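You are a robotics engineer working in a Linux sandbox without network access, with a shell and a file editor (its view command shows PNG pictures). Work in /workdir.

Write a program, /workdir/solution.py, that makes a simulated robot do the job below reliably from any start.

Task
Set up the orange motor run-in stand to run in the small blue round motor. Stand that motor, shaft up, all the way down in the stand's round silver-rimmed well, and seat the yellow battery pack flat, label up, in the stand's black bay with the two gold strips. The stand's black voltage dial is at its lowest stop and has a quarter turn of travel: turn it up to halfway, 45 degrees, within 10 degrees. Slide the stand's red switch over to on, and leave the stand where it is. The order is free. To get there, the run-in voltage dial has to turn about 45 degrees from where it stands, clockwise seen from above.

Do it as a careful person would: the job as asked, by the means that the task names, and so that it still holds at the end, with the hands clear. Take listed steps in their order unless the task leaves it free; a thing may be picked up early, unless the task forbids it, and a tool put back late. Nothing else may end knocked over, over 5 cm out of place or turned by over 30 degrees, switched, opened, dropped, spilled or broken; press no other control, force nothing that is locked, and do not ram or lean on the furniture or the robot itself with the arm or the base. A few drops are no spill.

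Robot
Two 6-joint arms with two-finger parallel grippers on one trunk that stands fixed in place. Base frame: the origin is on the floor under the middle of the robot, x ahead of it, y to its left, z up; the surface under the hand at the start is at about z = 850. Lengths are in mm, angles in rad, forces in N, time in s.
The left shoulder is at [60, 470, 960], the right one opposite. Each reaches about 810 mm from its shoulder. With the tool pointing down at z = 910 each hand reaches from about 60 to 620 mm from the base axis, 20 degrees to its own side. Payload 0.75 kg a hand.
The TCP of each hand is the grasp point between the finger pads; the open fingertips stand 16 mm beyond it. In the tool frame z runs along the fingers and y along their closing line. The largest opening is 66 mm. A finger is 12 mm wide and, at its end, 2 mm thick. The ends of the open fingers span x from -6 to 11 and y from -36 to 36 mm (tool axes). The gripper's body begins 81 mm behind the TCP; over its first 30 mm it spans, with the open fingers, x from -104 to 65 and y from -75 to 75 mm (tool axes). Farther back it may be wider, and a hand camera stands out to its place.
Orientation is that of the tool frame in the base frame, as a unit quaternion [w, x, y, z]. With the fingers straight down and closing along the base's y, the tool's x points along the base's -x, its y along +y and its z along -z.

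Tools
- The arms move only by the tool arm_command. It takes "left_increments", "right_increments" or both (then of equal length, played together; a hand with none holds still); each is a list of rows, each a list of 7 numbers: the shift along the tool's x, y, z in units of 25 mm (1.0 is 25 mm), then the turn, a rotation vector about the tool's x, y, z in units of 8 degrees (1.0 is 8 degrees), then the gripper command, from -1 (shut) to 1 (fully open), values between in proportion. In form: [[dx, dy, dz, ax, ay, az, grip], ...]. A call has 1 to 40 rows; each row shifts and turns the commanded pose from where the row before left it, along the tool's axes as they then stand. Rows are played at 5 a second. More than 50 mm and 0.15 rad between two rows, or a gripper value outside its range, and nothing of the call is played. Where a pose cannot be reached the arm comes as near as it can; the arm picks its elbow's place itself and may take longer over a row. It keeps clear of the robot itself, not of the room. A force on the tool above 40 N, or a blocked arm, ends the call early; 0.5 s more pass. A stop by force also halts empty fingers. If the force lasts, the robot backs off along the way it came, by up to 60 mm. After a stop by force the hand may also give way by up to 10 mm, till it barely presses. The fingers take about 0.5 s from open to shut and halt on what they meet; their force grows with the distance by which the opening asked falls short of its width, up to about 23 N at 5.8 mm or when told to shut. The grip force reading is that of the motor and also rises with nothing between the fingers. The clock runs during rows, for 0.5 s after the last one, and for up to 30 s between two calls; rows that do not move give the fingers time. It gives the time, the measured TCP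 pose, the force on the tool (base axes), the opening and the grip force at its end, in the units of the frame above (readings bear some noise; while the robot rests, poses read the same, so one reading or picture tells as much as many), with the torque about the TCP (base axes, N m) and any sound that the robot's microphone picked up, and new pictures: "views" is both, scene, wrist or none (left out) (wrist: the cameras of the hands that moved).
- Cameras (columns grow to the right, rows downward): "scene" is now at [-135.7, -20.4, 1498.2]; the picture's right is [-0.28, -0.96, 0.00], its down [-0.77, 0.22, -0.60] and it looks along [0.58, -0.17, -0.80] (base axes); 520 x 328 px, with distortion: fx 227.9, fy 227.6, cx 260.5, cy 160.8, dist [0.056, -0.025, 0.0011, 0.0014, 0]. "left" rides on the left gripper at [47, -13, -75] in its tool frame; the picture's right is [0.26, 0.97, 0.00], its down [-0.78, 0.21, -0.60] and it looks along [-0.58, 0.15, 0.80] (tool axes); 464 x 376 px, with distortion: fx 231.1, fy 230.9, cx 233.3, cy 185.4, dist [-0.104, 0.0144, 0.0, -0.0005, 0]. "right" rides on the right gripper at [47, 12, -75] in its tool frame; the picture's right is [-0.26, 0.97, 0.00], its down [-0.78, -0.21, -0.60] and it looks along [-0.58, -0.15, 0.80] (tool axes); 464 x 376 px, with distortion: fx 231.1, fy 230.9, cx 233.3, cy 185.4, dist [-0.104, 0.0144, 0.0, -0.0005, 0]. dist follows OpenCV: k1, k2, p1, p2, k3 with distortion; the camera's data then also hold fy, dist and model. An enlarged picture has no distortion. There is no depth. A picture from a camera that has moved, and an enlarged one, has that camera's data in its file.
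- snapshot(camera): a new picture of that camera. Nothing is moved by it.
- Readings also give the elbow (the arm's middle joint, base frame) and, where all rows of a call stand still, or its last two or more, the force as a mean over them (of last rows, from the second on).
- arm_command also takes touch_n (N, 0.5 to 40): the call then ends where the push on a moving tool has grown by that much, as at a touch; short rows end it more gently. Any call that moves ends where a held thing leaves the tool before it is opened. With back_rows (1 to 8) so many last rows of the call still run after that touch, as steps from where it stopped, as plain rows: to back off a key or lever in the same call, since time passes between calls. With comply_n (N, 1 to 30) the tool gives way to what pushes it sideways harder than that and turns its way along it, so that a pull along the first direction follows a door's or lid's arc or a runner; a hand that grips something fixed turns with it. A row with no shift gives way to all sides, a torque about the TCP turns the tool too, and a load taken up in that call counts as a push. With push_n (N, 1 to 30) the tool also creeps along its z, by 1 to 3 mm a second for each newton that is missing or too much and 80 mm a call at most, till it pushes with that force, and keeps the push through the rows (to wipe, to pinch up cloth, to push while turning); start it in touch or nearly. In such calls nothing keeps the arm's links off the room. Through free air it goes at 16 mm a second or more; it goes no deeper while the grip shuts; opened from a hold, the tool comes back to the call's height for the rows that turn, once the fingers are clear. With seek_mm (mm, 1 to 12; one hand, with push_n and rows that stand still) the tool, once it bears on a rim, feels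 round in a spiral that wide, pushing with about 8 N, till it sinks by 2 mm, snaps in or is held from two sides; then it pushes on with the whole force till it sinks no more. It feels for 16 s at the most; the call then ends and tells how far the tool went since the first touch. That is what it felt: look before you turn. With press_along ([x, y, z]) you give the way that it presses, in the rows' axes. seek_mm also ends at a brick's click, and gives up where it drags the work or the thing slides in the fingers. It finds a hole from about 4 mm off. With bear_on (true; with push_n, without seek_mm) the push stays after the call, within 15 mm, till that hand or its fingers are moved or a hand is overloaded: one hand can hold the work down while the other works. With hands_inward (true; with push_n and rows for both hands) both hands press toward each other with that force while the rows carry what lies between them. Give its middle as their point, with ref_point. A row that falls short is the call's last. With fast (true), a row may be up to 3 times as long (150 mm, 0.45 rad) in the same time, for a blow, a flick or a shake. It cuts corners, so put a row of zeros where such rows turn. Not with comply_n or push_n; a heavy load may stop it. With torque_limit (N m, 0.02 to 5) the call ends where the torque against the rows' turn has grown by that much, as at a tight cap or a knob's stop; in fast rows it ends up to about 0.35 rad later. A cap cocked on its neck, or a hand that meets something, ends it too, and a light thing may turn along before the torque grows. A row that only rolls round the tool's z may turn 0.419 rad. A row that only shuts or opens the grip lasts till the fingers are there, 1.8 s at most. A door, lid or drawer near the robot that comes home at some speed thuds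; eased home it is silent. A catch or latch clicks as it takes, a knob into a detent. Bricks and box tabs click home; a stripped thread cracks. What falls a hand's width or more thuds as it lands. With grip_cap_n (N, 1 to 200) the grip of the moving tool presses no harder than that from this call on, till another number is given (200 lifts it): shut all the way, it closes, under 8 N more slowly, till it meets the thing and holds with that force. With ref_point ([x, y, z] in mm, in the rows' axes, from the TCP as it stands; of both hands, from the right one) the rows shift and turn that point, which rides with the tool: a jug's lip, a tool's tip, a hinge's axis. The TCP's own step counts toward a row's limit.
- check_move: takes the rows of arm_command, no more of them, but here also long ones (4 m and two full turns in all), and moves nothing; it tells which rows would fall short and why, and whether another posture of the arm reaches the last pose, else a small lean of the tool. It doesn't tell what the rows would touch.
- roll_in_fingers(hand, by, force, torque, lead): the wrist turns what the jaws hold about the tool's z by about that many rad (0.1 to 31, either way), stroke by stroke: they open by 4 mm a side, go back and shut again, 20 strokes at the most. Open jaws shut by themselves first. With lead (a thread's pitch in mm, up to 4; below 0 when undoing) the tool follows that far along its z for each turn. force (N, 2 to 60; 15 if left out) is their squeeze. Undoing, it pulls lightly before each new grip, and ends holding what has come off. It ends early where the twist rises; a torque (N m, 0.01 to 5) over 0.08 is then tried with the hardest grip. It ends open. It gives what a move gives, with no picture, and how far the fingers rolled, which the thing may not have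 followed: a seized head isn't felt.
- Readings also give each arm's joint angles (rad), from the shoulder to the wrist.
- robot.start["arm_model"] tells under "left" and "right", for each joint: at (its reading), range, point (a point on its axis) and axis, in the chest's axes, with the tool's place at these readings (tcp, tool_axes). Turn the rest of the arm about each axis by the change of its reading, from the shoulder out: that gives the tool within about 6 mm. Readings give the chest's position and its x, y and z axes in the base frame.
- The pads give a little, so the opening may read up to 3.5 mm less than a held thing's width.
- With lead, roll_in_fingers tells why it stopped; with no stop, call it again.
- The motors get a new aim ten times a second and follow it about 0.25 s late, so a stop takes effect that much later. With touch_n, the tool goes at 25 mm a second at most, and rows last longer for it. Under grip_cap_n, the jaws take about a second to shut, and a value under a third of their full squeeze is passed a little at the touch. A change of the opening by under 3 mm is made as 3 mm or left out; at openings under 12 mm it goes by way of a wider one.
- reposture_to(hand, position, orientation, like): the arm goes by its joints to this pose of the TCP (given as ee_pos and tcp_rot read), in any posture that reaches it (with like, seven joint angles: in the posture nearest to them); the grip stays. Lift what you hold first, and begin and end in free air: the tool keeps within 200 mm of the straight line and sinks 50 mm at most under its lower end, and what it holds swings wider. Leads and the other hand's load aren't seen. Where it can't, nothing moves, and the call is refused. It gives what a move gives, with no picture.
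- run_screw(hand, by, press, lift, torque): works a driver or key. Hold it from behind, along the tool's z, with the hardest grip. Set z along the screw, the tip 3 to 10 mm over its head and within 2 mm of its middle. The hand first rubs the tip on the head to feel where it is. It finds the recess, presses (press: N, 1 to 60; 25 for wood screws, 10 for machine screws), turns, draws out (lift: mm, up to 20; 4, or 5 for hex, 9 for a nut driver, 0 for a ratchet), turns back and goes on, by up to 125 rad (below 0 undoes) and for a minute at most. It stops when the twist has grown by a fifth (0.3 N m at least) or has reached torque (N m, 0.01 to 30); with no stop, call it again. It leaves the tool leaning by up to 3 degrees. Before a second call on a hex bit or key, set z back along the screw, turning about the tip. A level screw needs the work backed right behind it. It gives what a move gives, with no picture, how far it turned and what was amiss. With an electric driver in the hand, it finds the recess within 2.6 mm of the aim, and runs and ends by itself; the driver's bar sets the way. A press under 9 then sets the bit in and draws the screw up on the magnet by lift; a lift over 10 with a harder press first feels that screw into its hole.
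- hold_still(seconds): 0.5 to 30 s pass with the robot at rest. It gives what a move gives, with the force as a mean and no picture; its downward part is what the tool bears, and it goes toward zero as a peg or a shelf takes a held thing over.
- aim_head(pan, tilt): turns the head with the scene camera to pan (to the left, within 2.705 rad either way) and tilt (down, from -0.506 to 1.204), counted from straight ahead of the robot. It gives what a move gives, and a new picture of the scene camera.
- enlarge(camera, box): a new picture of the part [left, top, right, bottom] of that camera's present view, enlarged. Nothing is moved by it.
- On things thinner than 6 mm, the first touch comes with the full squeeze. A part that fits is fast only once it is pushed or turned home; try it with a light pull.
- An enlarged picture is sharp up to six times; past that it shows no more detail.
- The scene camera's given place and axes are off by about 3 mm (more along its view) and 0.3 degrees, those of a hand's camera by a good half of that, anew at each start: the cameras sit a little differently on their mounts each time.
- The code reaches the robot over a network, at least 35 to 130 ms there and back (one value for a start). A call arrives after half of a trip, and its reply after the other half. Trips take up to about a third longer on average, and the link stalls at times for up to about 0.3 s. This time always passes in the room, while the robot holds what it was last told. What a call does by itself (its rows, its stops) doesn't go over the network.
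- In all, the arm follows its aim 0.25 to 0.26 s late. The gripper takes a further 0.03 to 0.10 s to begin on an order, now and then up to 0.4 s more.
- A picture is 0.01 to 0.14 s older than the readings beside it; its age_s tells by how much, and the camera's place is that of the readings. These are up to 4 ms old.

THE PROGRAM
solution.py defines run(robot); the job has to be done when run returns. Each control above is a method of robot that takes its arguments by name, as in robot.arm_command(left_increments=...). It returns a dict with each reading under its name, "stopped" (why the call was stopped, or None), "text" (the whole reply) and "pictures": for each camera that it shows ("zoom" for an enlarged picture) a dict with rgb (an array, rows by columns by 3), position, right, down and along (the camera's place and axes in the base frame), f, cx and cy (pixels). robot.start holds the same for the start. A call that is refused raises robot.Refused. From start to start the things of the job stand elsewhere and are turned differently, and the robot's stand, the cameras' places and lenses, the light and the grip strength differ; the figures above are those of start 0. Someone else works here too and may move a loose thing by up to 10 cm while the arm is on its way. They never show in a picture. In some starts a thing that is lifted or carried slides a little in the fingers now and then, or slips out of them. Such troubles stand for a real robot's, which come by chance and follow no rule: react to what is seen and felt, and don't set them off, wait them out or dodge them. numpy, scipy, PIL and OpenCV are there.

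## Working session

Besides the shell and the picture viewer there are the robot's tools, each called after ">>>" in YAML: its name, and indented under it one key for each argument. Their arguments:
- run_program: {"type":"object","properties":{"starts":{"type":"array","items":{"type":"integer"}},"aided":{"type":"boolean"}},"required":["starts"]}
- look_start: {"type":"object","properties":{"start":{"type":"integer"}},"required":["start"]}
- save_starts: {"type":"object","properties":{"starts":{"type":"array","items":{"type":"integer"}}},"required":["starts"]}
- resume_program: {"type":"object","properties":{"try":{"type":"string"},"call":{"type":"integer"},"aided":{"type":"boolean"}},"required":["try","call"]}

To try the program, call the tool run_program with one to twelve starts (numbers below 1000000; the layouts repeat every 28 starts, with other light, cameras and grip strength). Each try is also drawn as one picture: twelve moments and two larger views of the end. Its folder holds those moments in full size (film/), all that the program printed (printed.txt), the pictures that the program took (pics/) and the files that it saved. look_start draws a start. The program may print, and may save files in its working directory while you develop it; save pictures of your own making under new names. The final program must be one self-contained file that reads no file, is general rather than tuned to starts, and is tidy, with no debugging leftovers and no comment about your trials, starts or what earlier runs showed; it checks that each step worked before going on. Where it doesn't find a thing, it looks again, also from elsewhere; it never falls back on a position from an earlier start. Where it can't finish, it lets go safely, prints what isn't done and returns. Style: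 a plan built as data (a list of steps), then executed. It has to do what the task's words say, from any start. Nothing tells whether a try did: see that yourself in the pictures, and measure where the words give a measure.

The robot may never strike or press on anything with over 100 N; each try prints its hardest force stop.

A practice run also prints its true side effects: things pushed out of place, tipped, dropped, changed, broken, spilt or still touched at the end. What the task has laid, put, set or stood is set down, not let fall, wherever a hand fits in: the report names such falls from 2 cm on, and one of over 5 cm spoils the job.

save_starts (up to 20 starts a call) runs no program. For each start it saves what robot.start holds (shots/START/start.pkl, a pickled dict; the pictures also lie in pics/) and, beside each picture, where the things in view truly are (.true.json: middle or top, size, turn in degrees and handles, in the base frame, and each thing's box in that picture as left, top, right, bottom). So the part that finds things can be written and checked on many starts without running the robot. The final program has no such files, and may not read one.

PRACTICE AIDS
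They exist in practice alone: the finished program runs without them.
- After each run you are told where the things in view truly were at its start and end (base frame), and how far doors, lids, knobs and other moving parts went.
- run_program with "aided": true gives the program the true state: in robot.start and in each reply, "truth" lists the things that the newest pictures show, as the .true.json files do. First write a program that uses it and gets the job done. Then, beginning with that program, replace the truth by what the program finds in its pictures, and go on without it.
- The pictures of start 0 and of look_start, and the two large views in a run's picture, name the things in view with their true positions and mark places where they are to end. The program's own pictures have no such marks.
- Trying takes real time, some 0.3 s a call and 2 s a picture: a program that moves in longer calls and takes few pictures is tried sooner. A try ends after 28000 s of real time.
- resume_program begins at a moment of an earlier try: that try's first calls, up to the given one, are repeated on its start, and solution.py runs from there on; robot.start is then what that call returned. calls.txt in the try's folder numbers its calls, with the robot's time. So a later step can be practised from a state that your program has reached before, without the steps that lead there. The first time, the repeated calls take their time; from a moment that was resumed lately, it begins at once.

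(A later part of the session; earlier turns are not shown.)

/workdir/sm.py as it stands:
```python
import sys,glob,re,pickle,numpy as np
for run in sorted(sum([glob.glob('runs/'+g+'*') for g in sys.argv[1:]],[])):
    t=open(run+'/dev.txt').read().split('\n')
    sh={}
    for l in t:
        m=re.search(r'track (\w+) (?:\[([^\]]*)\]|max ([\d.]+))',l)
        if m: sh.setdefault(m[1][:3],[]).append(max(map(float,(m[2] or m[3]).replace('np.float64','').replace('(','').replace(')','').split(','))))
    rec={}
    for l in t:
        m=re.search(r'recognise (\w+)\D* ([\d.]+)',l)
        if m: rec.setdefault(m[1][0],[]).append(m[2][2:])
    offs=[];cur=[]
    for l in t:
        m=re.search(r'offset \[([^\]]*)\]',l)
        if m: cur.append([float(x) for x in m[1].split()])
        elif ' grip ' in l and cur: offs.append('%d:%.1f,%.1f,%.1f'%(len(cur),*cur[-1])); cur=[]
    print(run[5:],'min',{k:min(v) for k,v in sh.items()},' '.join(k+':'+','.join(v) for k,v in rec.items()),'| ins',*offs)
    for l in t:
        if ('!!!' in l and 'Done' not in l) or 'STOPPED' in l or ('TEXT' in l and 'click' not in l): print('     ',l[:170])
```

```bash
cd /workdir && python3 sm.py 019 | head -80; cat runs/019_start60/dev.txt | head -120
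```

```text
019_start56 min {'bat': 0.06, 'sta': 0.95, 'mot': 0.93} s:95,95,86 b:87,78,84,78 m:46,89,86 | ins 7:0.5,-1.3,3.8 7:0.2,0.4,-0.1
      [17] !!! Trouble before the battery pack lies in the bay: the battery pack isn't seen where it was expected
019_start57 min {'bat': 0.76, 'sta': 0.83, 'mot': 0.83} s:91,82 b:82,73 m:82,81 | ins 7:-1.8,-0.1,3.2 8:-0.1,-0.6,1.8
019_start58 min {'bat': 0.84, 'sta': 0.91, 'mot': 0.92} s:91,86 b:89,89 m:93,97 | ins 7:0.5,0.2,3.1 8:0.8,1.0,1.1
019_start59 min {'bat': 0.79, 'sta': 0.98, 'mot': 0.15} s:94,87,85 b:82,84 m:38,32,95,97,27,33,34,94,83 | ins 8:-0.4,-0.6,0.1 7:-0.5,-0.5,-0.1
      [76] !!! Trouble before the motor stands in the well: the motor isn't seen where it was expected
019_start60 min {'bat': 0.52, 'sta': 0.92, 'mot': 0.87} s:94,94,85 b:87,82,84,82,90,69 m:92,95 | ins 7:-0.5,-0.8,0.8 12:-0.6,-0.2,-0.0
      [27] STOPPED stopped in row 6 (left hand): the held thing left the tool; the commanded pose is now the measured one
      [27] !!! Trouble before the battery pack lies in the bay: the left arm ended its move early: stopped in row 6 (left hand): the held thing left the tool; the commanded pos
019_start61 min {'bat': 0.05, 'sta': 0.95, 'mot': 0.84} s:95,95,86 b:88,76,87,80 m:88,86 | ins 6:0.2,-1.3,5.0 7:-0.1,0.8,1.6
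      [16] !!! Trouble before the battery pack lies in the bay: the battery pack isn't seen where it was expected
019_start62 min {'bat': 0.79, 'sta': 0.86, 'mot': 0.87} s:14,17,90,14,18,83 b:72,73,73 m:94,95 | ins 14:-0.8,0.2,3.0 7:-0.7,0.6,0.0
019_start63 min {'bat': 0.09, 'sta': 0.84, 'mot': 0.82} s:88,88,88,78 b:66,75,63,74,61,68 m:83,81 | ins 16:-0.8,0.4,6.7 8:-1.1,-0.3,0.4
      [17] !!! Trouble before the battery pack lies in the bay: the battery pack isn't seen where it was expected
      [47] STOPPED stopped in row 5 (left hand): the held thing left the tool; the commanded pose is now the measured one
      [47] !!! Trouble before the battery pack lies in the bay: the left arm ended its move early: stopped in row 5 (left hand): the held thing left the tool; the commanded pos
019_start64 min {'bat': 0.83, 'sta': 0.94, 'mot': 0.84} s:93,84 b:78,84 m:42,86,81 | ins 8:0.1,-1.5,3.0 7:-0.4,-0.7,0.1
019_start65 min {'bat': 0.71, 'sta': 0.94, 'mot': 0.85} s:94,86 b:83,77 m:90,85 | ins 7:0.7,-1.3,1.1 7:0.1,-0.5,2.5
019_start66 min {'bat': 0.84, 'sta': 0.93, 'mot': 0.86} s:95,85 b:81,91 m:48,92,80 | ins 7:-0.9,0.8,1.8 7:0.5,-0.0,1.9
019_start67 min {'bat': 0.88, 'sta': 0.95, 'mot': 0.9} s:92,83 b:81,90 m:92,94 | ins 7:-0.8,-0.5,4.3 7:0.6,-1.0,0.0
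[1] t4 l move [-56.  352.4  -5.4] 30.0deg err [-1.4  1.8  0.1] 1.3deg F [ 9. -5.  7.] w 66.0
[2] t7 r move [ -26.4 -264.3  -43.9] 29.9deg err [-0.7 -1.8 -0.4] 1.0deg F [8. 5. 5.] w 66.0
[4]   recognise stand 0.94 [402.  -95.8 850. ] tilt 0 hd -90
[8]   recognise battery pack 0.87 [343.5 190.  850. ] tilt 0 hd 54
[8] next_carry 6.2 left hd -36 lean 20 -> [289.9   4.  850. ] hd -75 lean 20 w 30/56
[9] t15 l move [  92.3 -195.2 -156.1] 19.9deg err [-3.4 -5.5 -2.9] 1.0deg F [2. 0. 6.] w 56.1
[11]   recognise battery pack 0.82 [342.2 187.6 847.1] tilt 0 hd 54
[12]   track battery [0.82] [342.5 187.4 846.3] tilt 0.6 hd 54.3 d [ 0.3 -0.2 -0.8]
[13]   track battery [0.83] [342.5 187.5 846.4] tilt 0.6 hd 54.3 d [0.  0.1 0.1]
[14] t18 l move [ 12.2  -4.1 -36.9] 0.0deg err [-0.2 -1.3 -0.4] 0.3deg F [ 0. -2.  7.] w 56.1
[16]   track battery [0.88] [343.5 187.4 846.2] tilt 0.0 hd 54.4 d [ 1.  -0.1 -0.2]
[17] t19 l move [  6.3  -2.4 -18.7] 0.0deg err [ 0.2 -0.5 -1.3] 0.2deg F [ 1. -2.  6.] w 56.1
[19]   track battery [0.88] [343.6 187.3 846.5] tilt 0.6 hd 54.2 d [ 0.1 -0.1  0.3]
[20] t21 l move [ 3.1 -1.6 -8.8] 1.6deg err [-0.1  0.8  0.9] 0.3deg F [ 0. -1.  6.] w 56.1
[22]   track battery [0.84] [343.7 187.1 846.9] tilt 1.0 hd 54.0 d [ 0.1 -0.2  0.4]
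[23] t22 l move [ 1.6 -1.8 -5.2] 0.0deg err [-0.  -0.1  0.2] 0.1deg F [-6.  5.  3.] w 56.1
[25]   track battery [0.8] [343.7 187.3 847. ] tilt 1.1 hd 54.0 d [0.1 0.2 0.1]
[26] grip (0,) w 28.8 f 26.9 F [-8.3, 7.2, 1.5]
[27] STOPPED stopped in row 6 (left hand): the held thing left the tool; the commanded pose is now the measured one
[27] !!! Trouble before the battery pack lies in the bay: the left arm ended its move early: stopped in row 6 (left hand): the held thing left the tool; the commanded pose is now the measured one
[28] grip (26.0,) w 26.1 f 0.1 F [0.7, 0.0, 1.5]
[29] t30 l move [ 0.   0.  73.4] 0.0deg err [-2.7  0.7 -2.4] 0.6deg F [ 0. -1. -9.] w 26.1
[30] t33 l move [-108.2  207.7  128.4] 20.2deg err [2.2 0.9 4.4] 0.7deg F [ 1. -2. -8.] w 26.1
[32]   recognise stand 0.94 [402.  -95.8 850. ] tilt 0 hd -90
[36]   recognise battery pack 0.84 [339.7 189.3 850. ] tilt 0 hd 58
[36] next_carry 6.2 left hd -32 lean 10 -> [289.9   4.  850. ] hd -75 lean 10 w 30/56
[37] t41 l move [  95.4 -203.6 -160.4] 9.6deg err [-5.2 -1.2 -5.3] 0.9deg F [-8.  9.  0.] w 56.1
[39]   recognise battery pack 0.82 [336.9 186.4 847.8] tilt 2 hd 57
[40]   track battery [0.81] [338.  186.5 846.5] tilt 0.8 hd 57.6 d [ 1.   0.1 -1.3]
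[41]   track battery [0.83] [338.1 186.6 846.4] tilt 0.7 hd 57.6 d [ 0.2  0.  -0.1]
[42] t44 l move [  9.4  -4.8 -32.4] 0.0deg err [ 0.3 -0.9 -0.1] 0.4deg F [ 0. -2.  7.] w 56.1
[44]   track battery [0.82] [338.3 186.9 846.9] tilt 0.9 hd 57.6 d [0.2 0.4 0.5]
[45] t45 l move [  2.7  -0.5 -19.1] 0.0deg err [-0.6  1.1 -0.1] 0.0deg F [ 1. -3.  5.] w 56.1
[47]   track battery [0.82] [338.7 186.9 847.1] tilt 1.1 hd 57.4 d [ 0.3 -0.1  0.1]
[48] t47 l move [  2.5  -1.9 -10.7] 0.0deg err [ 0.2  0.  -0.9] 0.1deg F [-1. -0.  6.] w 56.1
[50]   track battery [0.8] [338.9 187.3 847.4] tilt 0.9 hd 57.6 d [0.2 0.4 0.3]
[51] t48 l move [ 0.5 -0.2 -3.7] 0.0deg err [ 0.3 -0.1  1.5] 0.1deg F [ 1. -2.  7.] w 56.1
[53]   track battery [0.81] [338.8 186.9 847.1] tilt 1.0 hd 57.6 d [-0.1 -0.4 -0.3]
[54] grip (0,) w 28.8 f 27.2 F [-0.4, -0.2, 7.1]
[55] t51 l move [ 0.  0. 30.] 0.0deg err [ 0.9  0.7 -1.1] 0.5deg F [-1. -0. -9.] w 28.8
[57]   track battery [0.81] [340.2 188.5 875.9] tilt 1.1 hd 57.4 d [ 0.4 -0.   0.7]
[58] t53 l move [ 0.   0.  42.7] 0.0deg err [-0.6  0.7  0. ] 0.2deg F [-0.  0. -9.] w 28.8
[59] t56 l move [ -49.4 -184.2    0. ] 42.6deg err [-0.4 -0.3 -2. ] 0.2deg F [-8. 17. -3.] w 28.8
[60] t58 l move [  0.4   0.4 -54.7] 0.1deg err [ 0.6 -1.9  1.6] 0.1deg F [ 2. -5.  6.] w 28.8
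[61] t59 l move [ 0.  0. -3.] 0.0deg err [-0.2 -0.1 -0.1] 0.0deg F [ 1. -2.  5.] w 28.8
[62] t60 l move [ 0.  0. -3.] 0.0deg err [0.1 0.1 0.3] 0.0deg F [ 0. -1.  6.] w 28.8
[63] t61 l move [ 0.  0. -3.] 0.0deg err [0.  0.2 0.4] 0.1deg F [ 2. -3.  6.] w 28.8
[64] t62 l move [ 0.  0. -3.] 0.0deg err [ 0.2 -0.4  0.2] 0.1deg F [ 1. -3.  7.] w 28.8
[65] t62 l move [ 0.  0. -3.] 0.0deg err [ 0.2 -0.5  2.8] 0.2deg F [ 2. -3.  9.] w 28.8
[66] grip (54.8,) w 54.9 f 0.1 F [0.6, -2.8, 1.0]
[67] t68 l move [-3.9 11.6 68.9] 0.0deg err [-0.6 -0.  -8.1] 0.6deg F [ 0. -1. -8.] w 54.9
[68] t70 l move [ 0.   0.  35.4] 0.0deg err [ 0.2 -0.3  0.9] 0.3deg F [-1.  0. -8.] w 54.9
[69] t74 l move [-54.4 385.7 125.1] 46.6deg err [-2.7 -0.6  5.9] 1.7deg F [ 9. -5.  7.] w 54.9
[73]   recognise battery pack 0.90 [290.7   3.6 850. ] tilt 0 hd 15
[73] next_carry 1.2 right hd 105 lean 30 -> [415.9 -45.8 878. ] hd 0 lean 30 w 30/56
[74] t81 r move [  71.4  365.7 -155.6] 79.3deg err [ -6.2   3.  -11.6] 2.1deg F [ -8. -12.   0.] w 56.1
[75] t82 r move [ 6.3 -3.2  1.2] 2.1deg err [-1.   1.4  0.9] 0.2deg F [10. 14. -1.] w 56.1
[77]   recognise battery pack 0.69 [287.8  -0.8 846.9] tilt 1 hd 13
[78]   track battery max 0.69 of 4 [287.5  -0.1 846.1] tilt 1.1 hd 13.3 d [-0.3  0.7 -0.8]
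[79]   track battery max 0.71 of 4 [287.5  -0.1 846. ] tilt 1.1 hd 13.3 d [ 0.  -0.  -0.1]
[80] t86 r move [ -6.   11.3 -34.4] 2.0deg err [ 0.6  0.5 -1.1] 0.6deg F [2. 1. 6.] w 56.1
[82]   track battery max 0.64 of 4 [287.6   0.4 846.6] tilt 1.4 hd 13.5 d [0.1 0.5 0.6]
[83] t87 r move [ -3.   10.1 -15.5] 0.0deg err [-0.1 -1.  -0.1] 0.3deg F [ -8. -11.   2.] w 56.1
[85]   track battery max 0.52 of 4 [287.7   0.5 847.5] tilt 1.2 hd 13.4 d [0.2 0.  0.9]
[86] t89 r move [-1.4  6.2 -8.6] 0.0deg err [-0.   1.4  0.9] 0.2deg F [ -8. -12.   2.] w 56.1
[88]   track battery max 0.54 of 4 [287.8   0.1 847.7] tilt 0.9 hd 13.4 d [ 0.1 -0.3  0.3]
[89] t90 r move [-0.7  0.7 -4.9] 0.0deg err [0.9 0.7 0.6] 0.5deg F [ 0. -2.  4.] w 56.1
[91]   track battery max 0.53 of 4 [288.3  -0.3 848.1] tilt 1.0 hd 13.3 d [ 0.5 -0.4  0.4]
[92] grip (0,) w 28.8 f 26.6 F [3.3, 3.7, 7.0]
[93] t94 r move [ 0.  0. 30.] 0.0deg err [-1.3 -2.2 -2.8] 0.6deg F [ -0.   0. -10.] w 28.8
[95]   track battery max 0.58 of 4 [287.1  -1.5 874.9] tilt 2.3 hd 14.3 d [0.1 0.9 0. ]
[96] t96 r move [ 0.   0.  45.8] 0.0deg err [0.6 1.4 0.2] 0.0deg F [ 1. -0. -9.] w 28.8
[97] t102 r move [121.6 -40.2   6.1] 104.3deg err [-1.7  0.6  1.9] 0.8deg F [ -6. -11.   0.] w 28.8
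[99]   track battery max 0.76 of 4 [414.4 -43.8 924.7] tilt 1.2 hd -89.2 d [ 0.3  1.2 -4.2]
[98]   track stand [1.0] [401.6 -99.2 849. ] tilt 0.9 hd -92.3 d [-0.4 -3.3 -1. ]
[99] offset [-6.9 -3.1 46.8] rv[0.4 0.1 3.1] in hand [ 9.9  0.9 27.3]
[100] t104 r move [  3.1  -6.5 -14.8] 3.1deg err [-1.   0.9 -2. ] 0.5deg F [-2. -1.  3.] w 28.8
[102]   track battery max 0.76 of 4 [416.3 -50.  907.4] tilt 1.0 hd -92.1 d [-0.2 -0.3 -0.4]
[101]   track stand [1.0] [401.8 -99.4 849.1] tilt 0.8 hd -92.2 d [ 0.2 -0.2  0.1]
[102] offset [-0.7 -1.2 29.5] rv[ 0.3 -0.   0.1] in hand [10.3  0.6 27.6]
[103] t106 r move [ 1.2 -0.7 -5.5] 0.0deg err [-0.  -0.5  1.4] 0.1deg F [-0.  2.  5.] w 28.8
[105]   track battery max 0.78 of 4 [417.4 -51.3 903.3] tilt 0.6 hd -92.5 d [-0.1 -0.2 -0.1]
[104]   track stand [1.0] [401.7 -99.4 849.2] tilt 0.8 hd -92.2 d [-0.1 -0.   0.1]
[105] offset [ 0.6  0.  25.3] rv[ 0.2 -0.4 -0.3] in hand [10.4  0.4 27.6]
[106] t107 r move [ 0.   0.7 -7.3] 0.0deg err [ 0.7 -0.3  0.4] 0.3deg F [2. 3. 6.] w 28.8
[108]   track battery [0.83] [418.3 -51.2 896.7] tilt 0.7 hd -93.4 d [ 0.2 -0.2  0.3]
[107]   track stand [0.99] [401.7 -99.3 849.3] tilt 0.8 hd -92.2 d [0. 0. 0.]
[108] offset [ 0.6  0.8 18.7] rv[ 0.5 -0.8 -1.1] in hand [10.   0.2 27.4]
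[109] t108 r move [-0.8  0.7 -5.7] 0.0deg err [ 0.8 -0.4  0.7] 0.0deg F [1. 2. 5.] w 28.8
[111]   track battery [0.83] [418.3 -50.9 891.7] tilt 0.8 hd -92.9 d [0.1 0.  0. ]
[110]   track stand [0.98] [401.7 -99.2 849.3] tilt 0.8 hd -92.2 d [-0.   0.1 -0. ]
[111] offset [ 0.4  0.9 13.7] rv[ 0.5 -0.4 -0.7] in hand [10.   0.3 27.4]
[112] t110 r move [-0.8  0.6 -8.7] 0.0deg err [ 0.   0.3 -1. ] 0.3deg F [2. 2. 6.] w 28.8
[114]   track battery [0.84] [416.7 -49.6 882.4] tilt 0.5 hd -93.0 d [-0.9  0.4  0.4]
[113]   track stand [0.98] [401.4 -99.4 849.3] tilt 0.9 hd -92.1 d [-0.3 -0.1  0. ]
[114] offset [-0.8 -0.4  4.3] rv[ 0.1 -0.5 -0.8] in hand [10.5  0.6 26.7]
[115] t111 r move [ 0.4 -0.8 -3.8] 0.0deg err [-0.6  0.7  0.5] 0.4deg F [2. 4. 6.] w 28.8
[117]   track battery [0.84] [416.4 -49.9 878.8] tilt 0.5 hd -92.8 d [-0.1 -0.2 -0.3]
[116]   track stand [0.98] [401.5 -99.4 849.2] tilt 0.9 hd -92.0 d [ 0.2 -0.1 -0.1]
[117] offset [-0.5 -0.8  0.8] rv[ 0.1 -0.5 -0.8] in hand [10.7  0.4 26.8]
[118] grip (33.8,) w 33.9 f 0.1 F [-1.7, -3.5, -0.5]
[119] t115 r move [0. 0. 6.] 0.0deg err [-0.5 -0.8 -4.2] 0.2deg F [ 0.  2. -9.] w 33.9
[120] grip (59.9,) w 60.0 f 0.0 F [-0.4, -0.4, -7.5]
[121] t120 r move [-35.5   2.7  60.3] 0.0deg err [ 0.7 -1.6  2.3] 0.3deg F [ 1.  0. -8.] w 60.0
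[122]   track stand [0.99] [ 402.1 -100.4  849.7] tilt 0.8 hd -92.4 d [ 0.5 -1.   0.5]
[123]   track battery [0.88] [416.8 -50.  878.8] tilt 2.1 hd -92.7 d [-1.3  1.5  0.3]
    seated? right [-1.4 -1.4  0.3] rv[-0.1  1.2 -0.3]
[124] t124 r move [-147.  -349.9  126.7] 45.3deg err [-2.3 -2.8  3.8] 1.6deg F [8. 5. 5.] w 60.0
[128]   recognise motor 0.92 [ 302.5 -257.3  850. ] tilt 0 hd -45
[128] next_carry 0.1 right hd 45 lean 10 -> [ 422.1 -143.8  876. ] hd 0 lean 10 w 24/50
[129] t129 r move [  64.7  134.9 -149.5] 17.4deg err [-1.1  4.1 -5.3] 1.4deg F [ 1. -0.  7.] w 51.0
[131]   recognise motor 0.95 [ 301.5 -263.8  848.3] tilt 0 hd -47
[132]   track motor [0.94] [ 301.9 -263.6  847.4] tilt 0.8 hd -47.0 d [ 0.4  0.1 -0.9]
[133]   track motor [0.94] [ 301.9 -263.7  847.5] tilt 0.8 hd -47.0 d [ 0. -0.  0.]
[134] t131 r move [  5.1  -5.4 -30.6] 2.7deg err [-0.8  1.1  0.1] 0.4deg F [1. 2. 5.] w 51.0
[136]   track motor [0.95] [ 302.1 -263.2  847.6] tilt 0.7 hd -46.9 d [0.2 0.4 0.1]
[137] t133 r move [  3.3   1.4 -19.8] 0.0deg err [ 0.1 -0.6 -0.2] 0.2deg F [1. 1. 7.] w 51.0
[139]   track motor [0.97] [ 302.1 -262.5  847.5] tilt 0.6 hd -46.9 d [-0.   0.7 -0. ]
[140] t134 r move [  1.2   2.5 -10.7] 0.0deg err [-0.1  0.2 -0.1] 0.2deg F [2. 1. 7.] w 51.0
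[142]   track motor [0.97] [ 301.9 -262.2  847.5] tilt 0.7 hd -46.9 d [-0.2  0.3  0. ]
```

```bash
cd /workdir && cat src/c_arm.py
```

```text
# ---------------------------------------------------------------- cameras and arms

class Camera:
    """`view` is its latest picture, and `stand` the stand's pose as this camera last saw it.

    `DOUBT` is how far a resting pose may be off as it sees it, given as `fit` takes it.
    """
    DOUBT = (10, 0.05, 0.05, 15)

    def __init__(self, robot, name):
        self.robot, self.name = robot, name
        self.view = self.stand = None

    def blind(self):
        return []

    def look(self, reply=None):
        reply = reply or self.robot.snapshot(camera=self.name)
        self.view = View(reply["pictures"][self.name], blind=self.blind())
        return self.view

    def close_up(self, point, half, thing=None):
        """An enlarged view of what lies within `half` mm of a point. A part may be hidden by the walls of its seat."""
        size = self.view.size
        part = np.clip(2 * half * self.view.scale(point) / size[1], 1 / 6, 1) * size
        corner = np.clip(self.view.project(point) - part / 2, 0, size - part)
        reply = self.robot.enlarge(camera=self.name, box=np.round(np.r_[corner, corner + part]).astype(int).tolist())
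        view = View(reply["pictures"]["zoom"], self.view.gains, self.blind())
        if isinstance(thing, Part) and self.stand is not None:
            view.blind += near_walls(view, apply(self.stand, thing.seat_rim))
        return view


def fingers_at(heading, lean):
    """The tool with its finger pads round the origin. It leans towards the heading, the camera trailing."""
    return turn("z", heading) @ turn("y", 180 - lean) @ shift(z=-11)


def clearance(tool, opening, shut, obstacles):
    """How far the closing fingers and the gripper's body are from a cloud of points; 0 if they touch the table."""
    corners = np.vstack([box(0, 0, 6, opening / 2 + 2, 16), box(-19.5, 0, 84.5, 75, -75, -111)])
    if apply(tool, corners)[:, 2].min() < TABLE + 2:
        return 0.0
    x, y, z = apply(inv(tool), obstacles).T
    back, aside = 16 - z, np.abs(y)
    fingers = np.max([-back, np.abs(x) - 6 - 0.2 * back, shut / 2 - aside, aside - opening / 2 - 2 - 0.33 * back], 0)
    body = np.max([z + 75, np.abs(x + 19.5) - 84.5, aside - 75], 0) - 6
    return min(fingers.min(), body.min())


class Arm(Camera):
    """One arm with its gripper and camera.

    Its joints are soft and stop short of their aim, on one side or the other of a band of play.
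    The aim is therefore kept apart from the tool's pose, and is set ahead by that slack.
    """
    DOUBT = (10, 3, 2, 15)
    JOINTS = [0, 1, 3, 4, 5, 6]
    PLAY = np.array([0.004, 0.034, 0.011, 0.004, 0.006, 0.005])
    WIDEST = 66.0

    def __init__(self, robot, side):
        super().__init__(robot, side)
        model = robot.start["arm_model"][side]
        chest = pose(np.transpose(robot.start["chest axes"]), robot.start["chest position"])
        self.at, self.range, points, axes = (np.array(model[key], float)[self.JOINTS]
                                             for key in ("at", "range", "point", "axis"))
        self.points = apply(chest, points)
        self.axes = axes @ chest[:3, :3].T / norm(axes, axis=1)[:, None]
        self.home = chest @ pose(Rotation.from_matrix(np.transpose(model["tool_axes"])).as_matrix(), model["tcp"])
        self.wrist = apply(inv(self.home), self.points[4])
        self.read(robot.start)
        self.aim, self.most_slack, self.opening = self.tool, self.PLAY / 2, self.WIDEST
        self.parked, self.load = False, None

    def read(self, reply):
        w, x, y, z = reply[f"{self.name}_tcp_rot"]
        self.tool = pose(Rotation.from_quat([x, y, z, w]).as_matrix(), reply[f"{self.name}_ee_pos"])
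        self.width = reply[f"{self.name}_gripper_width"]

    def blind(self):
        half = self.width / 2
        finger = np.vstack([box(1, half + 1, 7, 2, 17), box(0, half + 12, 18, 13, -45)])
        return [apply(self.tool, finger * [1, side, 1]) for side in (-1, 1)]

    def forward(self, joints):
        T = np.eye(4)
        for axis, point, angle in zip(self.axes, self.points, joints - self.at):
            rotation = about(axis, angle)
            T = T @ pose(rotation, point - rotation @ point)
        return T @ self.home

    def joints(self, T):
        """The joint angles for a tool pose, with the elbow and the wrist bent as they are at the start."""
        a, shoulder, elbow = self.axes, self.points[1], self.points[2]
        upper, fore, reach = shoulder - elbow, self.points[4] - elbow, apply(T, self.wrist) - shoulder
        bend = np.arccos(np.clip((upper @ upper + fore @ fore - reach @ reach) / (2 * norm(upper) * norm(fore)), -1, 1))
        q = np.zeros(6)
        q[2] = np.copysign(bend, angle_about(a[2], upper, fore)) - angle_about(a[2], upper, fore)
        q[0] = angle_about(a[0], fore - upper, reach)
        q[1] = angle_about(a[1], about(a[2], q[2]) @ fore - upper, about(a[0], -q[0]) @ reach)
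        rest = (about(a[0], q[0]) @ about(a[1], q[1]) @ about(a[2], q[2])).T @ T[:3, :3]
        along, across = self.home[:3, 2], self.home[:3, 0]
        pitch = angle_about(a[4], a[3], along)
        q[4] = np.copysign(angle_between(a[3], rest[:, 2]), pitch) - pitch
        q[3] = angle_about(a[3], about(a[4], q[4]) @ along, rest[:, 2])
        q[5] = angle_about(a[5], across, (about(a[3], q[3]) @ about(a[4], q[4])).T @ rest[:, 0])
        return (q + self.at + np.pi) % (2 * np.pi) - np.pi

    def strain(self, T):
        """0 for a tool pose that is easy for this arm, infinite for one that it can't take with room to spare."""
        reach = norm(apply(T, self.wrist) - self.points[1])
        if not 200 < reach < 585:
            return np.inf
        q = self.joints(T)
        room = min((q - self.range[:, 0]).min(), (self.range[:, 1] - q).min(), abs(q[4]) - 0.2)
        return np.inf if room < 0.15 else (max(reach - 500, 0) / 60) ** 2 + (max(0.4 - room, 0) / 0.25) ** 2

    def play(self, aims, **options):
        """Commands a list of aims, one a row."""
        grip = self.opening / self.WIDEST * 2 - 1
        self.parked = False
        while aims:
            now, aims = aims[:40], aims[40:]
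            strides = [inv(A) @ B for A, B in zip([self.aim] + now, now)]
            rows = np.round([[*T[:3, 3] / 25, *np.degrees(rotation_vector(T)) / 8, grip] for T in strides], 6)
            reply = self.robot.arm_command(**{f"{self.name}_increments": rows.tolist()}, **options)
            self.read(reply)
            self.aim = now[-1]
            if reply["stopped"] or "out of reach" in reply["text"]:
                self.aim, self.most_slack = self.tool, self.PLAY / 2
                raise Trouble(f"the {self.name} arm ended its move early: {reply['stopped'] or 'out of reach'}")

    def follow(self, path, pace):
        """Moves the tool along path(0..1), by about `pace` mm a row."""
        samples = [path(share) for share in np.linspace(0, 1, 13)]
        strides = np.array([apart(A, B) for A, B in zip(samples, samples[1:])])
        count = max(1, int(np.ceil(12 * (strides / [pace, min(4.5, pace / 3)]).max())))
        start = joints = self.joints(self.tool)
        slack, aims = self.joints(self.aim) - joints, []
        for share in np.arange(1, count + 1) / count:
            way = self.joints(path(share)) - joints
            joints = joints + way
            slack += (self.most_slack - self.PLAY * (way < 0) - slack) * np.clip(np.abs(way) / 0.002, 0, 1)
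            aims.append(self.forward(joints + slack))
        self.play(aims + aims[-1:])
        slack = self.joints(self.aim) - self.joints(self.tool)
        moved = np.abs(self.joints(self.tool) - start) > 0.002
        self.most_slack = np.where(moved & (np.abs(way) > 0.0005), slack + self.PLAY * (way < 0),
                                   np.clip(self.most_slack, slack, slack + self.PLAY))

    def move(self, target, pace=8.0):
        start = self.tool
        self.follow(lambda share: between(start, target, share), pace)

    def travel(self, target, height):
        """Rises to a height, swings over to above the target evenly in all joints, and comes down to it."""
        def raised(T):
            return shift(z=max(0, TABLE + height - T[2, 3])) @ T

        def path(share):
            T = self.forward(self.joints(start) * (1 - share) + self.joints(end) * share)
            T[2, 3] = start[2, 3] * (1 - share) + end[2, 3] * share
            return T

        if self.tool[2, 3] < TABLE + height - 5:
            self.move(raised(self.tool), 12)
        start, end = self.tool, raised(target)
        self.follow(path, 28)
        if end[2, 3] > target[2, 3] + 5:
            self.move(target, 12)

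    def grip(self, opening, force=200):
        self.opening = float(np.clip(opening, 0, self.WIDEST))
        self.play([self.aim] * 4, grip_cap_n=force)

    def open_up(self, by=26):
        """Lets go. Fingertips that are wedged between the thing and a wall are eased and drawn out first."""
        for _ in range(4):
            held = self.width
            self.grip(max(self.opening, held + by))
            if self.width > min(held + by / 2, self.opening - 2.5):
                self.load = None
                return
            self.grip(held - 1)
            self.move(shift(z=6) @ self.tool, 3)
        raise Trouble(f"the {self.name} fingers don't open")

    def lower(self, most):
        """Lowers the tool in short strokes till it no longer follows, by `most` mm at most."""
        for _ in range(int(most / 3) + 1):
            before = self.tool[2, 3]
            self.move(shift(z=-3) @ self.tool, 3)
            if before - self.tool[2, 3] < 1.3:
                break

    def park(self):
        if not self.parked:
            x, y, _ = self.points[1]
            self.travel(shift(x + 170, y * 0.85, TABLE + 240) @ fingers_at(-30 * np.sign(y), 0), 125)
            self.parked = True
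```

```bash
cd /workdir && cat src/a_vision.py
```

```text
"""Sets up the motor run-in stand: motor in the well, pack in the bay, dial to halfway, switch on.

The head camera finds the things. The hands are then steered by their own cameras: outline models of the
stand, the motor and the pack are laid on each picture, so that the arm's own errors drop out.
Poses are 4 x 4 matrices, lengths are in mm, and angles are in degrees except those of the joints.
"""
from collections import namedtuple
from itertools import product

import cv2
import numpy as np
from scipy.ndimage import map_coordinates, maximum_filter
from scipy.spatial.transform import Rotation

TABLE = 850.0


class Trouble(Exception):
    """A step did not work out; it can be tried again."""


# ---------------------------------------------------------------- geometry

inv = np.linalg.inv
norm = np.linalg.norm


def pose(rotation=None, position=(0, 0, 0)):
    T = np.eye(4)
    T[:3, :3] = np.eye(3) if rotation is None else rotation
    T[:3, 3] = position
    return T


def shift(x=0.0, y=0.0, z=0.0):
    return pose(None, (x, y, z))


def about(axis, radians):
    return cv2.Rodrigues(np.asarray(axis, float) * radians)[0]


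def turn(axis, degrees):
    return pose(about(np.eye(3)["xyz".index(axis)], np.radians(degrees)))


def rotation_vector(matrix):
    return Rotation.from_matrix(matrix[:3, :3]).as_rotvec()


def apply(T, points):
    return np.asarray(points, float) @ T[:3, :3].T + T[:3, 3]


def nudge(T, step):
    return pose(about(step[3:], 1) @ T[:3, :3], T[:3, 3] + step[:3])


def angle_between(u, v):
    return np.arctan2(norm(np.cross(u, v)), u @ v)


def angle_about(axis, u, v):
    return np.arctan2(axis @ np.cross(u, v), u @ v - (axis @ u) * (axis @ v))


def tilt(T):
    return np.degrees(np.arccos(np.clip(T[2, 2], -1, 1)))


def between(A, B, share):
    """The pose that lies a share of the way from A to B."""
    return nudge(A, share * np.r_[B[:3, 3] - A[:3, 3], rotation_vector(B @ inv(A))])


def apart(A, B):
    """The distance and the angle between two poses."""
    return norm(A[:3, 3] - B[:3, 3]), np.degrees(norm(rotation_vector(inv(A) @ B)))


def box(x, y, half_x, half_y, *heights):
    return np.array([(x + i * half_x, y + j * half_y, z) for z in heights for i in (-1, 1) for j in (-1, 1)], float)


def ring(x, y, radius, *heights):
    a = np.linspace(0, 2 * np.pi, 40, endpoint=False)
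    return np.vstack([np.c_[x + radius * np.cos(a), y + radius * np.sin(a), np.full(len(a), z)] for z in heights])


def rounded_box(half_x, half_y, low, high, radius):
    a, e = np.meshgrid(np.radians([0, 30, 60, 90]), np.radians([0, 22, 45, 68, 90]))
    corner = np.c_[half_x - radius + radius * (np.cos(a) * np.cos(e)).ravel(),
                   half_y - radius + radius * (np.sin(a) * np.cos(e)).ravel(),
                   high - radius + radius * np.sin(e).ravel()]
    corner = np.vstack([corner, corner[:4] * [1, 1, 0] + [0, 0, low]])
    return np.vstack([corner * [i, j, 1] for i in (-1, 1) for j in (-1, 1)])


# ---------------------------------------------------------------- pictures

# For each colour: its range of hues, and how strong it has to be, as a share of the brightness and in any case.
HUES = {"orange": (12, 72, 0.19, 12), "yellow": (30, 82, 0.21, 10), "blue": (205, 250, 0.7, 24),
        "any": (0, 360, 0.42, 21)}


def white_balance(picture):
    """Gains that make the grey parts of a whole picture grey."""
    rgb = cv2.blur(picture["rgb"], (5, 5)).reshape(-1, 3).astype(np.float32)
    level = rgb.mean(1)
    grey = rgb[(level > 30) & (level < 220) & (np.ptp(rgb, axis=1) < 0.35 * level)]
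    if len(grey) < 100:
        return np.ones(3, np.float32)
    return 1 / np.median(grey / grey.mean(1, keepdims=True), 0)


class View:
    """A picture with its camera. `blind` lists solids that hide what lies behind them."""

    def __init__(self, picture, gains=None, blind=()):
        axes = np.array([picture[k] for k in ("right", "down", "along")]).T
        self.T = pose(Rotation.from_matrix(axes).as_matrix(), picture["position"])
        self.focal = np.array([picture["f"], picture.get("fy", picture["f"])], float)
        self.centre = np.array([picture["cx"], picture["cy"]], float)
        self.dist = np.array(picture.get("dist", np.zeros(5)), float)
        self.size = np.array(picture["rgb"].shape[1::-1])
        self.gains = white_balance(picture) if gains is None else gains
        self.blind = list(blind)
        self.rgb = cv2.GaussianBlur(picture["rgb"].astype(np.float32), (0, 0), 0.7) * self.gains
        r, g, b = np.moveaxis(self.rgb, 2, 0)
        light = (r + g + b) / 3
        self.channel = {"orange": r - b, "yellow": g - b - 0.85 * (r - g), "blue": 2 * b - r - g, "red": r - g,
                        "any": np.ptp(self.rgb, axis=2), "light": light, "log light": 30 * np.log(light + 8)}
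        self.channel["yellow per light"] = 100 * self.channel["yellow"] / (light + 25)

    def eye(self, T):
        """The camera's place in the frame T."""
        return apply(inv(T), self.T[:3, 3])

    def flat(self, points):
        local = (np.asarray(points, float) - self.T[:3, 3]) @ self.T[:3, :3]
        return local[..., :2] / np.maximum(local[..., 2:], 1.0)

    def project(self, points):
        flat = self.flat(points)
        x, y = flat[..., 0], flat[..., 1]
        k1, k2, p1, p2, k3 = self.dist
        rr = np.minimum(x * x + y * y, 3.0)
        gain = 1 + rr * (k1 + rr * (k2 + rr * k3))
        bent = np.stack([x * gain + 2 * p1 * x * y + p2 * (rr + 2 * x * x),
                         y * gain + 2 * p2 * x * y + p1 * (rr + 2 * y * y)], -1)
        return bent * self.focal + self.centre

    def on_level(self, pixels, height):
        """Where the rays through the pixels meet a level plane."""
        flat = (np.asarray(pixels, float).reshape(-1, 1, 2) - self.centre) / self.focal
        flat = cv2.undistortPoints(flat, np.eye(3), self.dist)[:, 0]
        rays = np.c_[flat, np.ones(len(flat))] @ self.T[:3, :3].T
        return self.T[:3, 3] + rays * (height - self.T[2, 3]) / np.minimum(rays[:, 2:], -0.02)

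    def scale(self, point):
        """Pixels per mm at a point."""
        return self.focal[0] / norm(point - self.T[:3, 3])

    def sample(self, name, pixels):
        return map_coordinates(self.channel[name], [pixels[..., 1], pixels[..., 0]], order=1, mode="nearest")

    def slopes(self, name):
        """How a channel, smoothed, grows downward and to the right."""
        if ("slopes", name) not in self.channel:
            self.channel["slopes", name] = np.gradient(cv2.GaussianBlur(self.channel[name], (0, 0), 2.5))
        return self.channel["slopes", name]

    def shows(self, pixels, margin=3):
        return ((pixels >= margin) & (pixels <= self.size - 1 - margin)).all(-1)

    def outline(self, solid):
        """Those of a convex solid's points that make up its outline, in order."""
        return solid[cv2.convexHull(self.flat(solid).astype(np.float32) * 1000, returnPoints=False)[:, 0]]

    def depth_inside(self, solid, points):
        """How many pixels inside a solid's outline the points appear (negative: outside)."""
        corners = self.flat(self.outline(solid))
        sides = np.roll(corners, -1, 0) - corners
        inward = np.c_[-sides[:, 1], sides[:, 0]] / (norm(sides, axis=1)[:, None] + 1e-12)
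        return (self.flat(points) @ inward.T - (corners * inward).sum(1)).min(1) * self.focal[0]

    def paint(self, solid, without=()):
        """The mask of a solid's outline, less those of others."""
        mask = np.zeros(self.size[::-1], np.uint8)
        for part, value in [(solid, 1)] + [(part, 0) for part in without]:
            corners = np.clip(self.project(self.outline(part)), -3000, 3000)
            cv2.fillPoly(mask, [np.round(corners * 8).astype(np.int32)], value, shift=3)
        return mask > 0

    def mask(self, colour):
        low, high, share, least = HUES[colour]
        hue, _, value = np.moveaxis(cv2.cvtColor(self.rgb, cv2.COLOR_RGB2HSV), 2, 0)
        return (hue >= low) & (hue <= high) & (self.channel[colour] > np.maximum(share * value, least))

    def patches(self, colour, height, smallest, largest, gap=2.5):
        """Patches of a colour, each as its place on a level plane and its pixels; areas are in square mm."""
        mask = self.mask(colour).astype(np.uint8)
        middle = self.on_level(self.size / 2, height)[0]
        reach = int(np.clip(round(gap * self.scale(middle)), 1, 8))
        count, labels = cv2.connectedComponents(cv2.dilate(mask, np.ones((reach + 1, reach + 1), np.uint8)))
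        labels *= mask
        found = []
        for label in np.nonzero(np.bincount(labels.ravel(), minlength=count)[1:] >= 6)[0] + 1:
            pixels = np.argwhere(labels == label)[:, ::-1]
            place = self.on_level(pixels.mean(0), height)[0]
            if smallest <= len(pixels) / self.scale(place) ** 2 <= largest:
                found.append((place, pixels))
        return found


# The outline of a convex solid that has more (sign 1) or less (sign -1) of a colour than what is round it.
Edge = namedtuple("Edge", "solid colour sign within hidden_by weight", defaults=((), (), 1.0))
Sighting = namedtuple("Sighting", "score pose")


def best_of(sightings):
    return max(sightings, key=lambda sighting: sighting.score, default=Sighting(0.0, np.eye(4)))


def edge_points(view, T, edge, spacing=4.0):
    """Points along the visible part of an outline, with their pixels and outward normals."""
    corners = view.outline(apply(T, edge.solid))
    closed = np.vstack([corners, corners[:1]])
    run = np.r_[0, np.cumsum(norm(np.diff(view.flat(closed), axis=0), axis=1))] * view.focal[0]
    count = int(np.clip(run[-1] / spacing, 12, 300))
    at = (np.arange(count) + 0.4) * run[-1] / count
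    k = np.clip(np.searchsorted(run, at) - 1, 0, len(corners) - 1)
    side = closed[k + 1] - closed[k]
    points = closed[k] + side * ((at - run[k]) / (run[k + 1] - run[k] + 1e-9))[:, None]
    pixels = view.project(points)
    along = view.project(points + side * 0.01) - pixels
    along /= norm(along, axis=1)[:, None] + 1e-12
    keep = view.shows(pixels) & (np.abs(view.flat(points)).max(1) < 1.5)
    for solid in edge.within:
        keep &= view.depth_inside(apply(T, solid), points) > 1.5
    for solid in [apply(T, solid) for solid in edge.hidden_by] + view.blind:
        keep &= view.depth_inside(solid, points) < -2.5
    return points[keep], pixels[keep], np.c_[along[:, 1], -along[:, 0]][keep]


def find_edges(view, T, edges, reach):
    """Searches across the outlines; gives their points, where these were found, normals, strengths and weights."""
    steps = np.arange(-reach - 1.5, reach + 1.6, 0.5)
    offsets = steps[2:-2]
    found = []
    for edge in edges:
        points, pixels, normals = edge_points(view, T, edge)
        lines = pixels[:, None] + steps[None, :, None] * normals[:, None]
        aside = np.c_[-normals[:, 1], normals[:, 0]][:, None]
        profile = sum(view.sample(edge.colour, lines + k * aside) for k in (-1, 0, 1)) / 3
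        drop = edge.sign * (profile[:, :-4] - profile[:, 4:])
        best = np.argmax(drop[:, 1:-1] * np.exp(-0.5 * (offsets[1:-1] / (reach + 1)) ** 2), 1) + 1
        rows = np.arange(len(points))
        for _ in range(2):
            best = np.clip(best + np.argmax([drop[rows, best + k] for k in (-1, 0, 1)], 0) - 1, 1, len(offsets) - 2)
        a, b, c = (drop[rows, best + k] for k in (-1, 0, 1))
        offset = offsets[best] + 0.25 * np.clip((a - c) / np.minimum(a - 2 * b + c, -1e-6), -2, 2)
        strength = np.clip((b - 5) / 15, 0, 1) * (b >= np.maximum(a, c))
        found.append((points, pixels + offset[:, None] * normals, normals, strength, np.full(len(b), edge.weight)))
    return [np.concatenate(column) for column in zip(*found)]


def fit(view, guess, edges, reaches, loose, start=None):
    """Lays a model's outlines on a picture; gives its pose and the share of the outlines that agree.

    `reaches` are the search widths (pixels) of the passes, `loose` is how far the guess may be off:
    sideways and in height (mm), in tilt and in heading (degrees).
    """
    T = guess if start is None else start
    prior = 1 / np.square(np.r_[loose[0], loose[0], loose[1], np.radians([loose[2], loose[2], loose[3]])])
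    probes = np.diag([0.1] * 3 + [1e-3] * 3)
    for reach in reaches:
        points, pixels, normals, strength, weight = find_edges(view, T, edges, reach)
        if len(points) < 15:
            return T, 0.0
        local = apply(inv(T), points)

        def miss(P):
            return ((view.project(apply(P, local)) - pixels) * normals).sum(1)

        for narrowing in (1.0, 0.5, 0.3):
            error = miss(T)
            slope = np.stack([(miss(nudge(T, d)) - error) / d.sum() for d in probes], 1)
            w = weight * strength / (1 + (error / (narrowing * reach)) ** 2) ** 2
            off = np.r_[T[:3, 3] - guess[:3, 3], rotation_vector(T @ inv(guess))]
            T = nudge(T, -np.linalg.solve(slope.T @ (slope * w[:, None]) + np.diag(prior),
                                          slope.T @ (w * error) + prior * off))
    return T, float(np.average((np.abs(miss(T)) < 1.5) * np.minimum(3 * strength, 1), weights=weight))


def swung(view, guess, edges, most):
    """The three poses in which the outlines meet the most edges, as if the camera had swung by `most` mm at most."""
    eye = view.T[:3, 3]
    steps = np.arange(-1, 1.001, 3 / (most * view.scale(guess[:3, 3])))
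    grid = np.stack(np.meshgrid(steps, steps, [-0.6, 0, 0.6]), -1) * most / norm(guess[:3, 3] - eye)
    swings = Rotation.from_rotvec(grid.reshape(-1, 3) @ view.T[:3, :3].T).as_matrix()
    score = np.zeros(len(swings))
    for edge in edges:
        points, _, normals = edge_points(view, guess, edge, 8.0)
        pixels = view.project((points - eye) @ swings.transpose(0, 2, 1) + eye)
        x, y = np.moveaxis(np.clip(np.round(pixels), 0, view.size - 1).astype(int), -1, 0)
        down, right = view.slopes(edge.colour)
        drop = -edge.sign * (right[y, x] * normals[:, 0] + down[y, x] * normals[:, 1])
        score += edge.weight * np.tanh(drop / 4).sum(1)
    peaks = np.nonzero(score == maximum_filter(score.reshape(grid.shape[:3]), 5).ravel())[0]
    return [Sighting(score[k], pose(swings[k], eye - swings[k] @ eye) @ guess)
            for k in peaks[np.argsort(-score[peaks])[:3]]]
```

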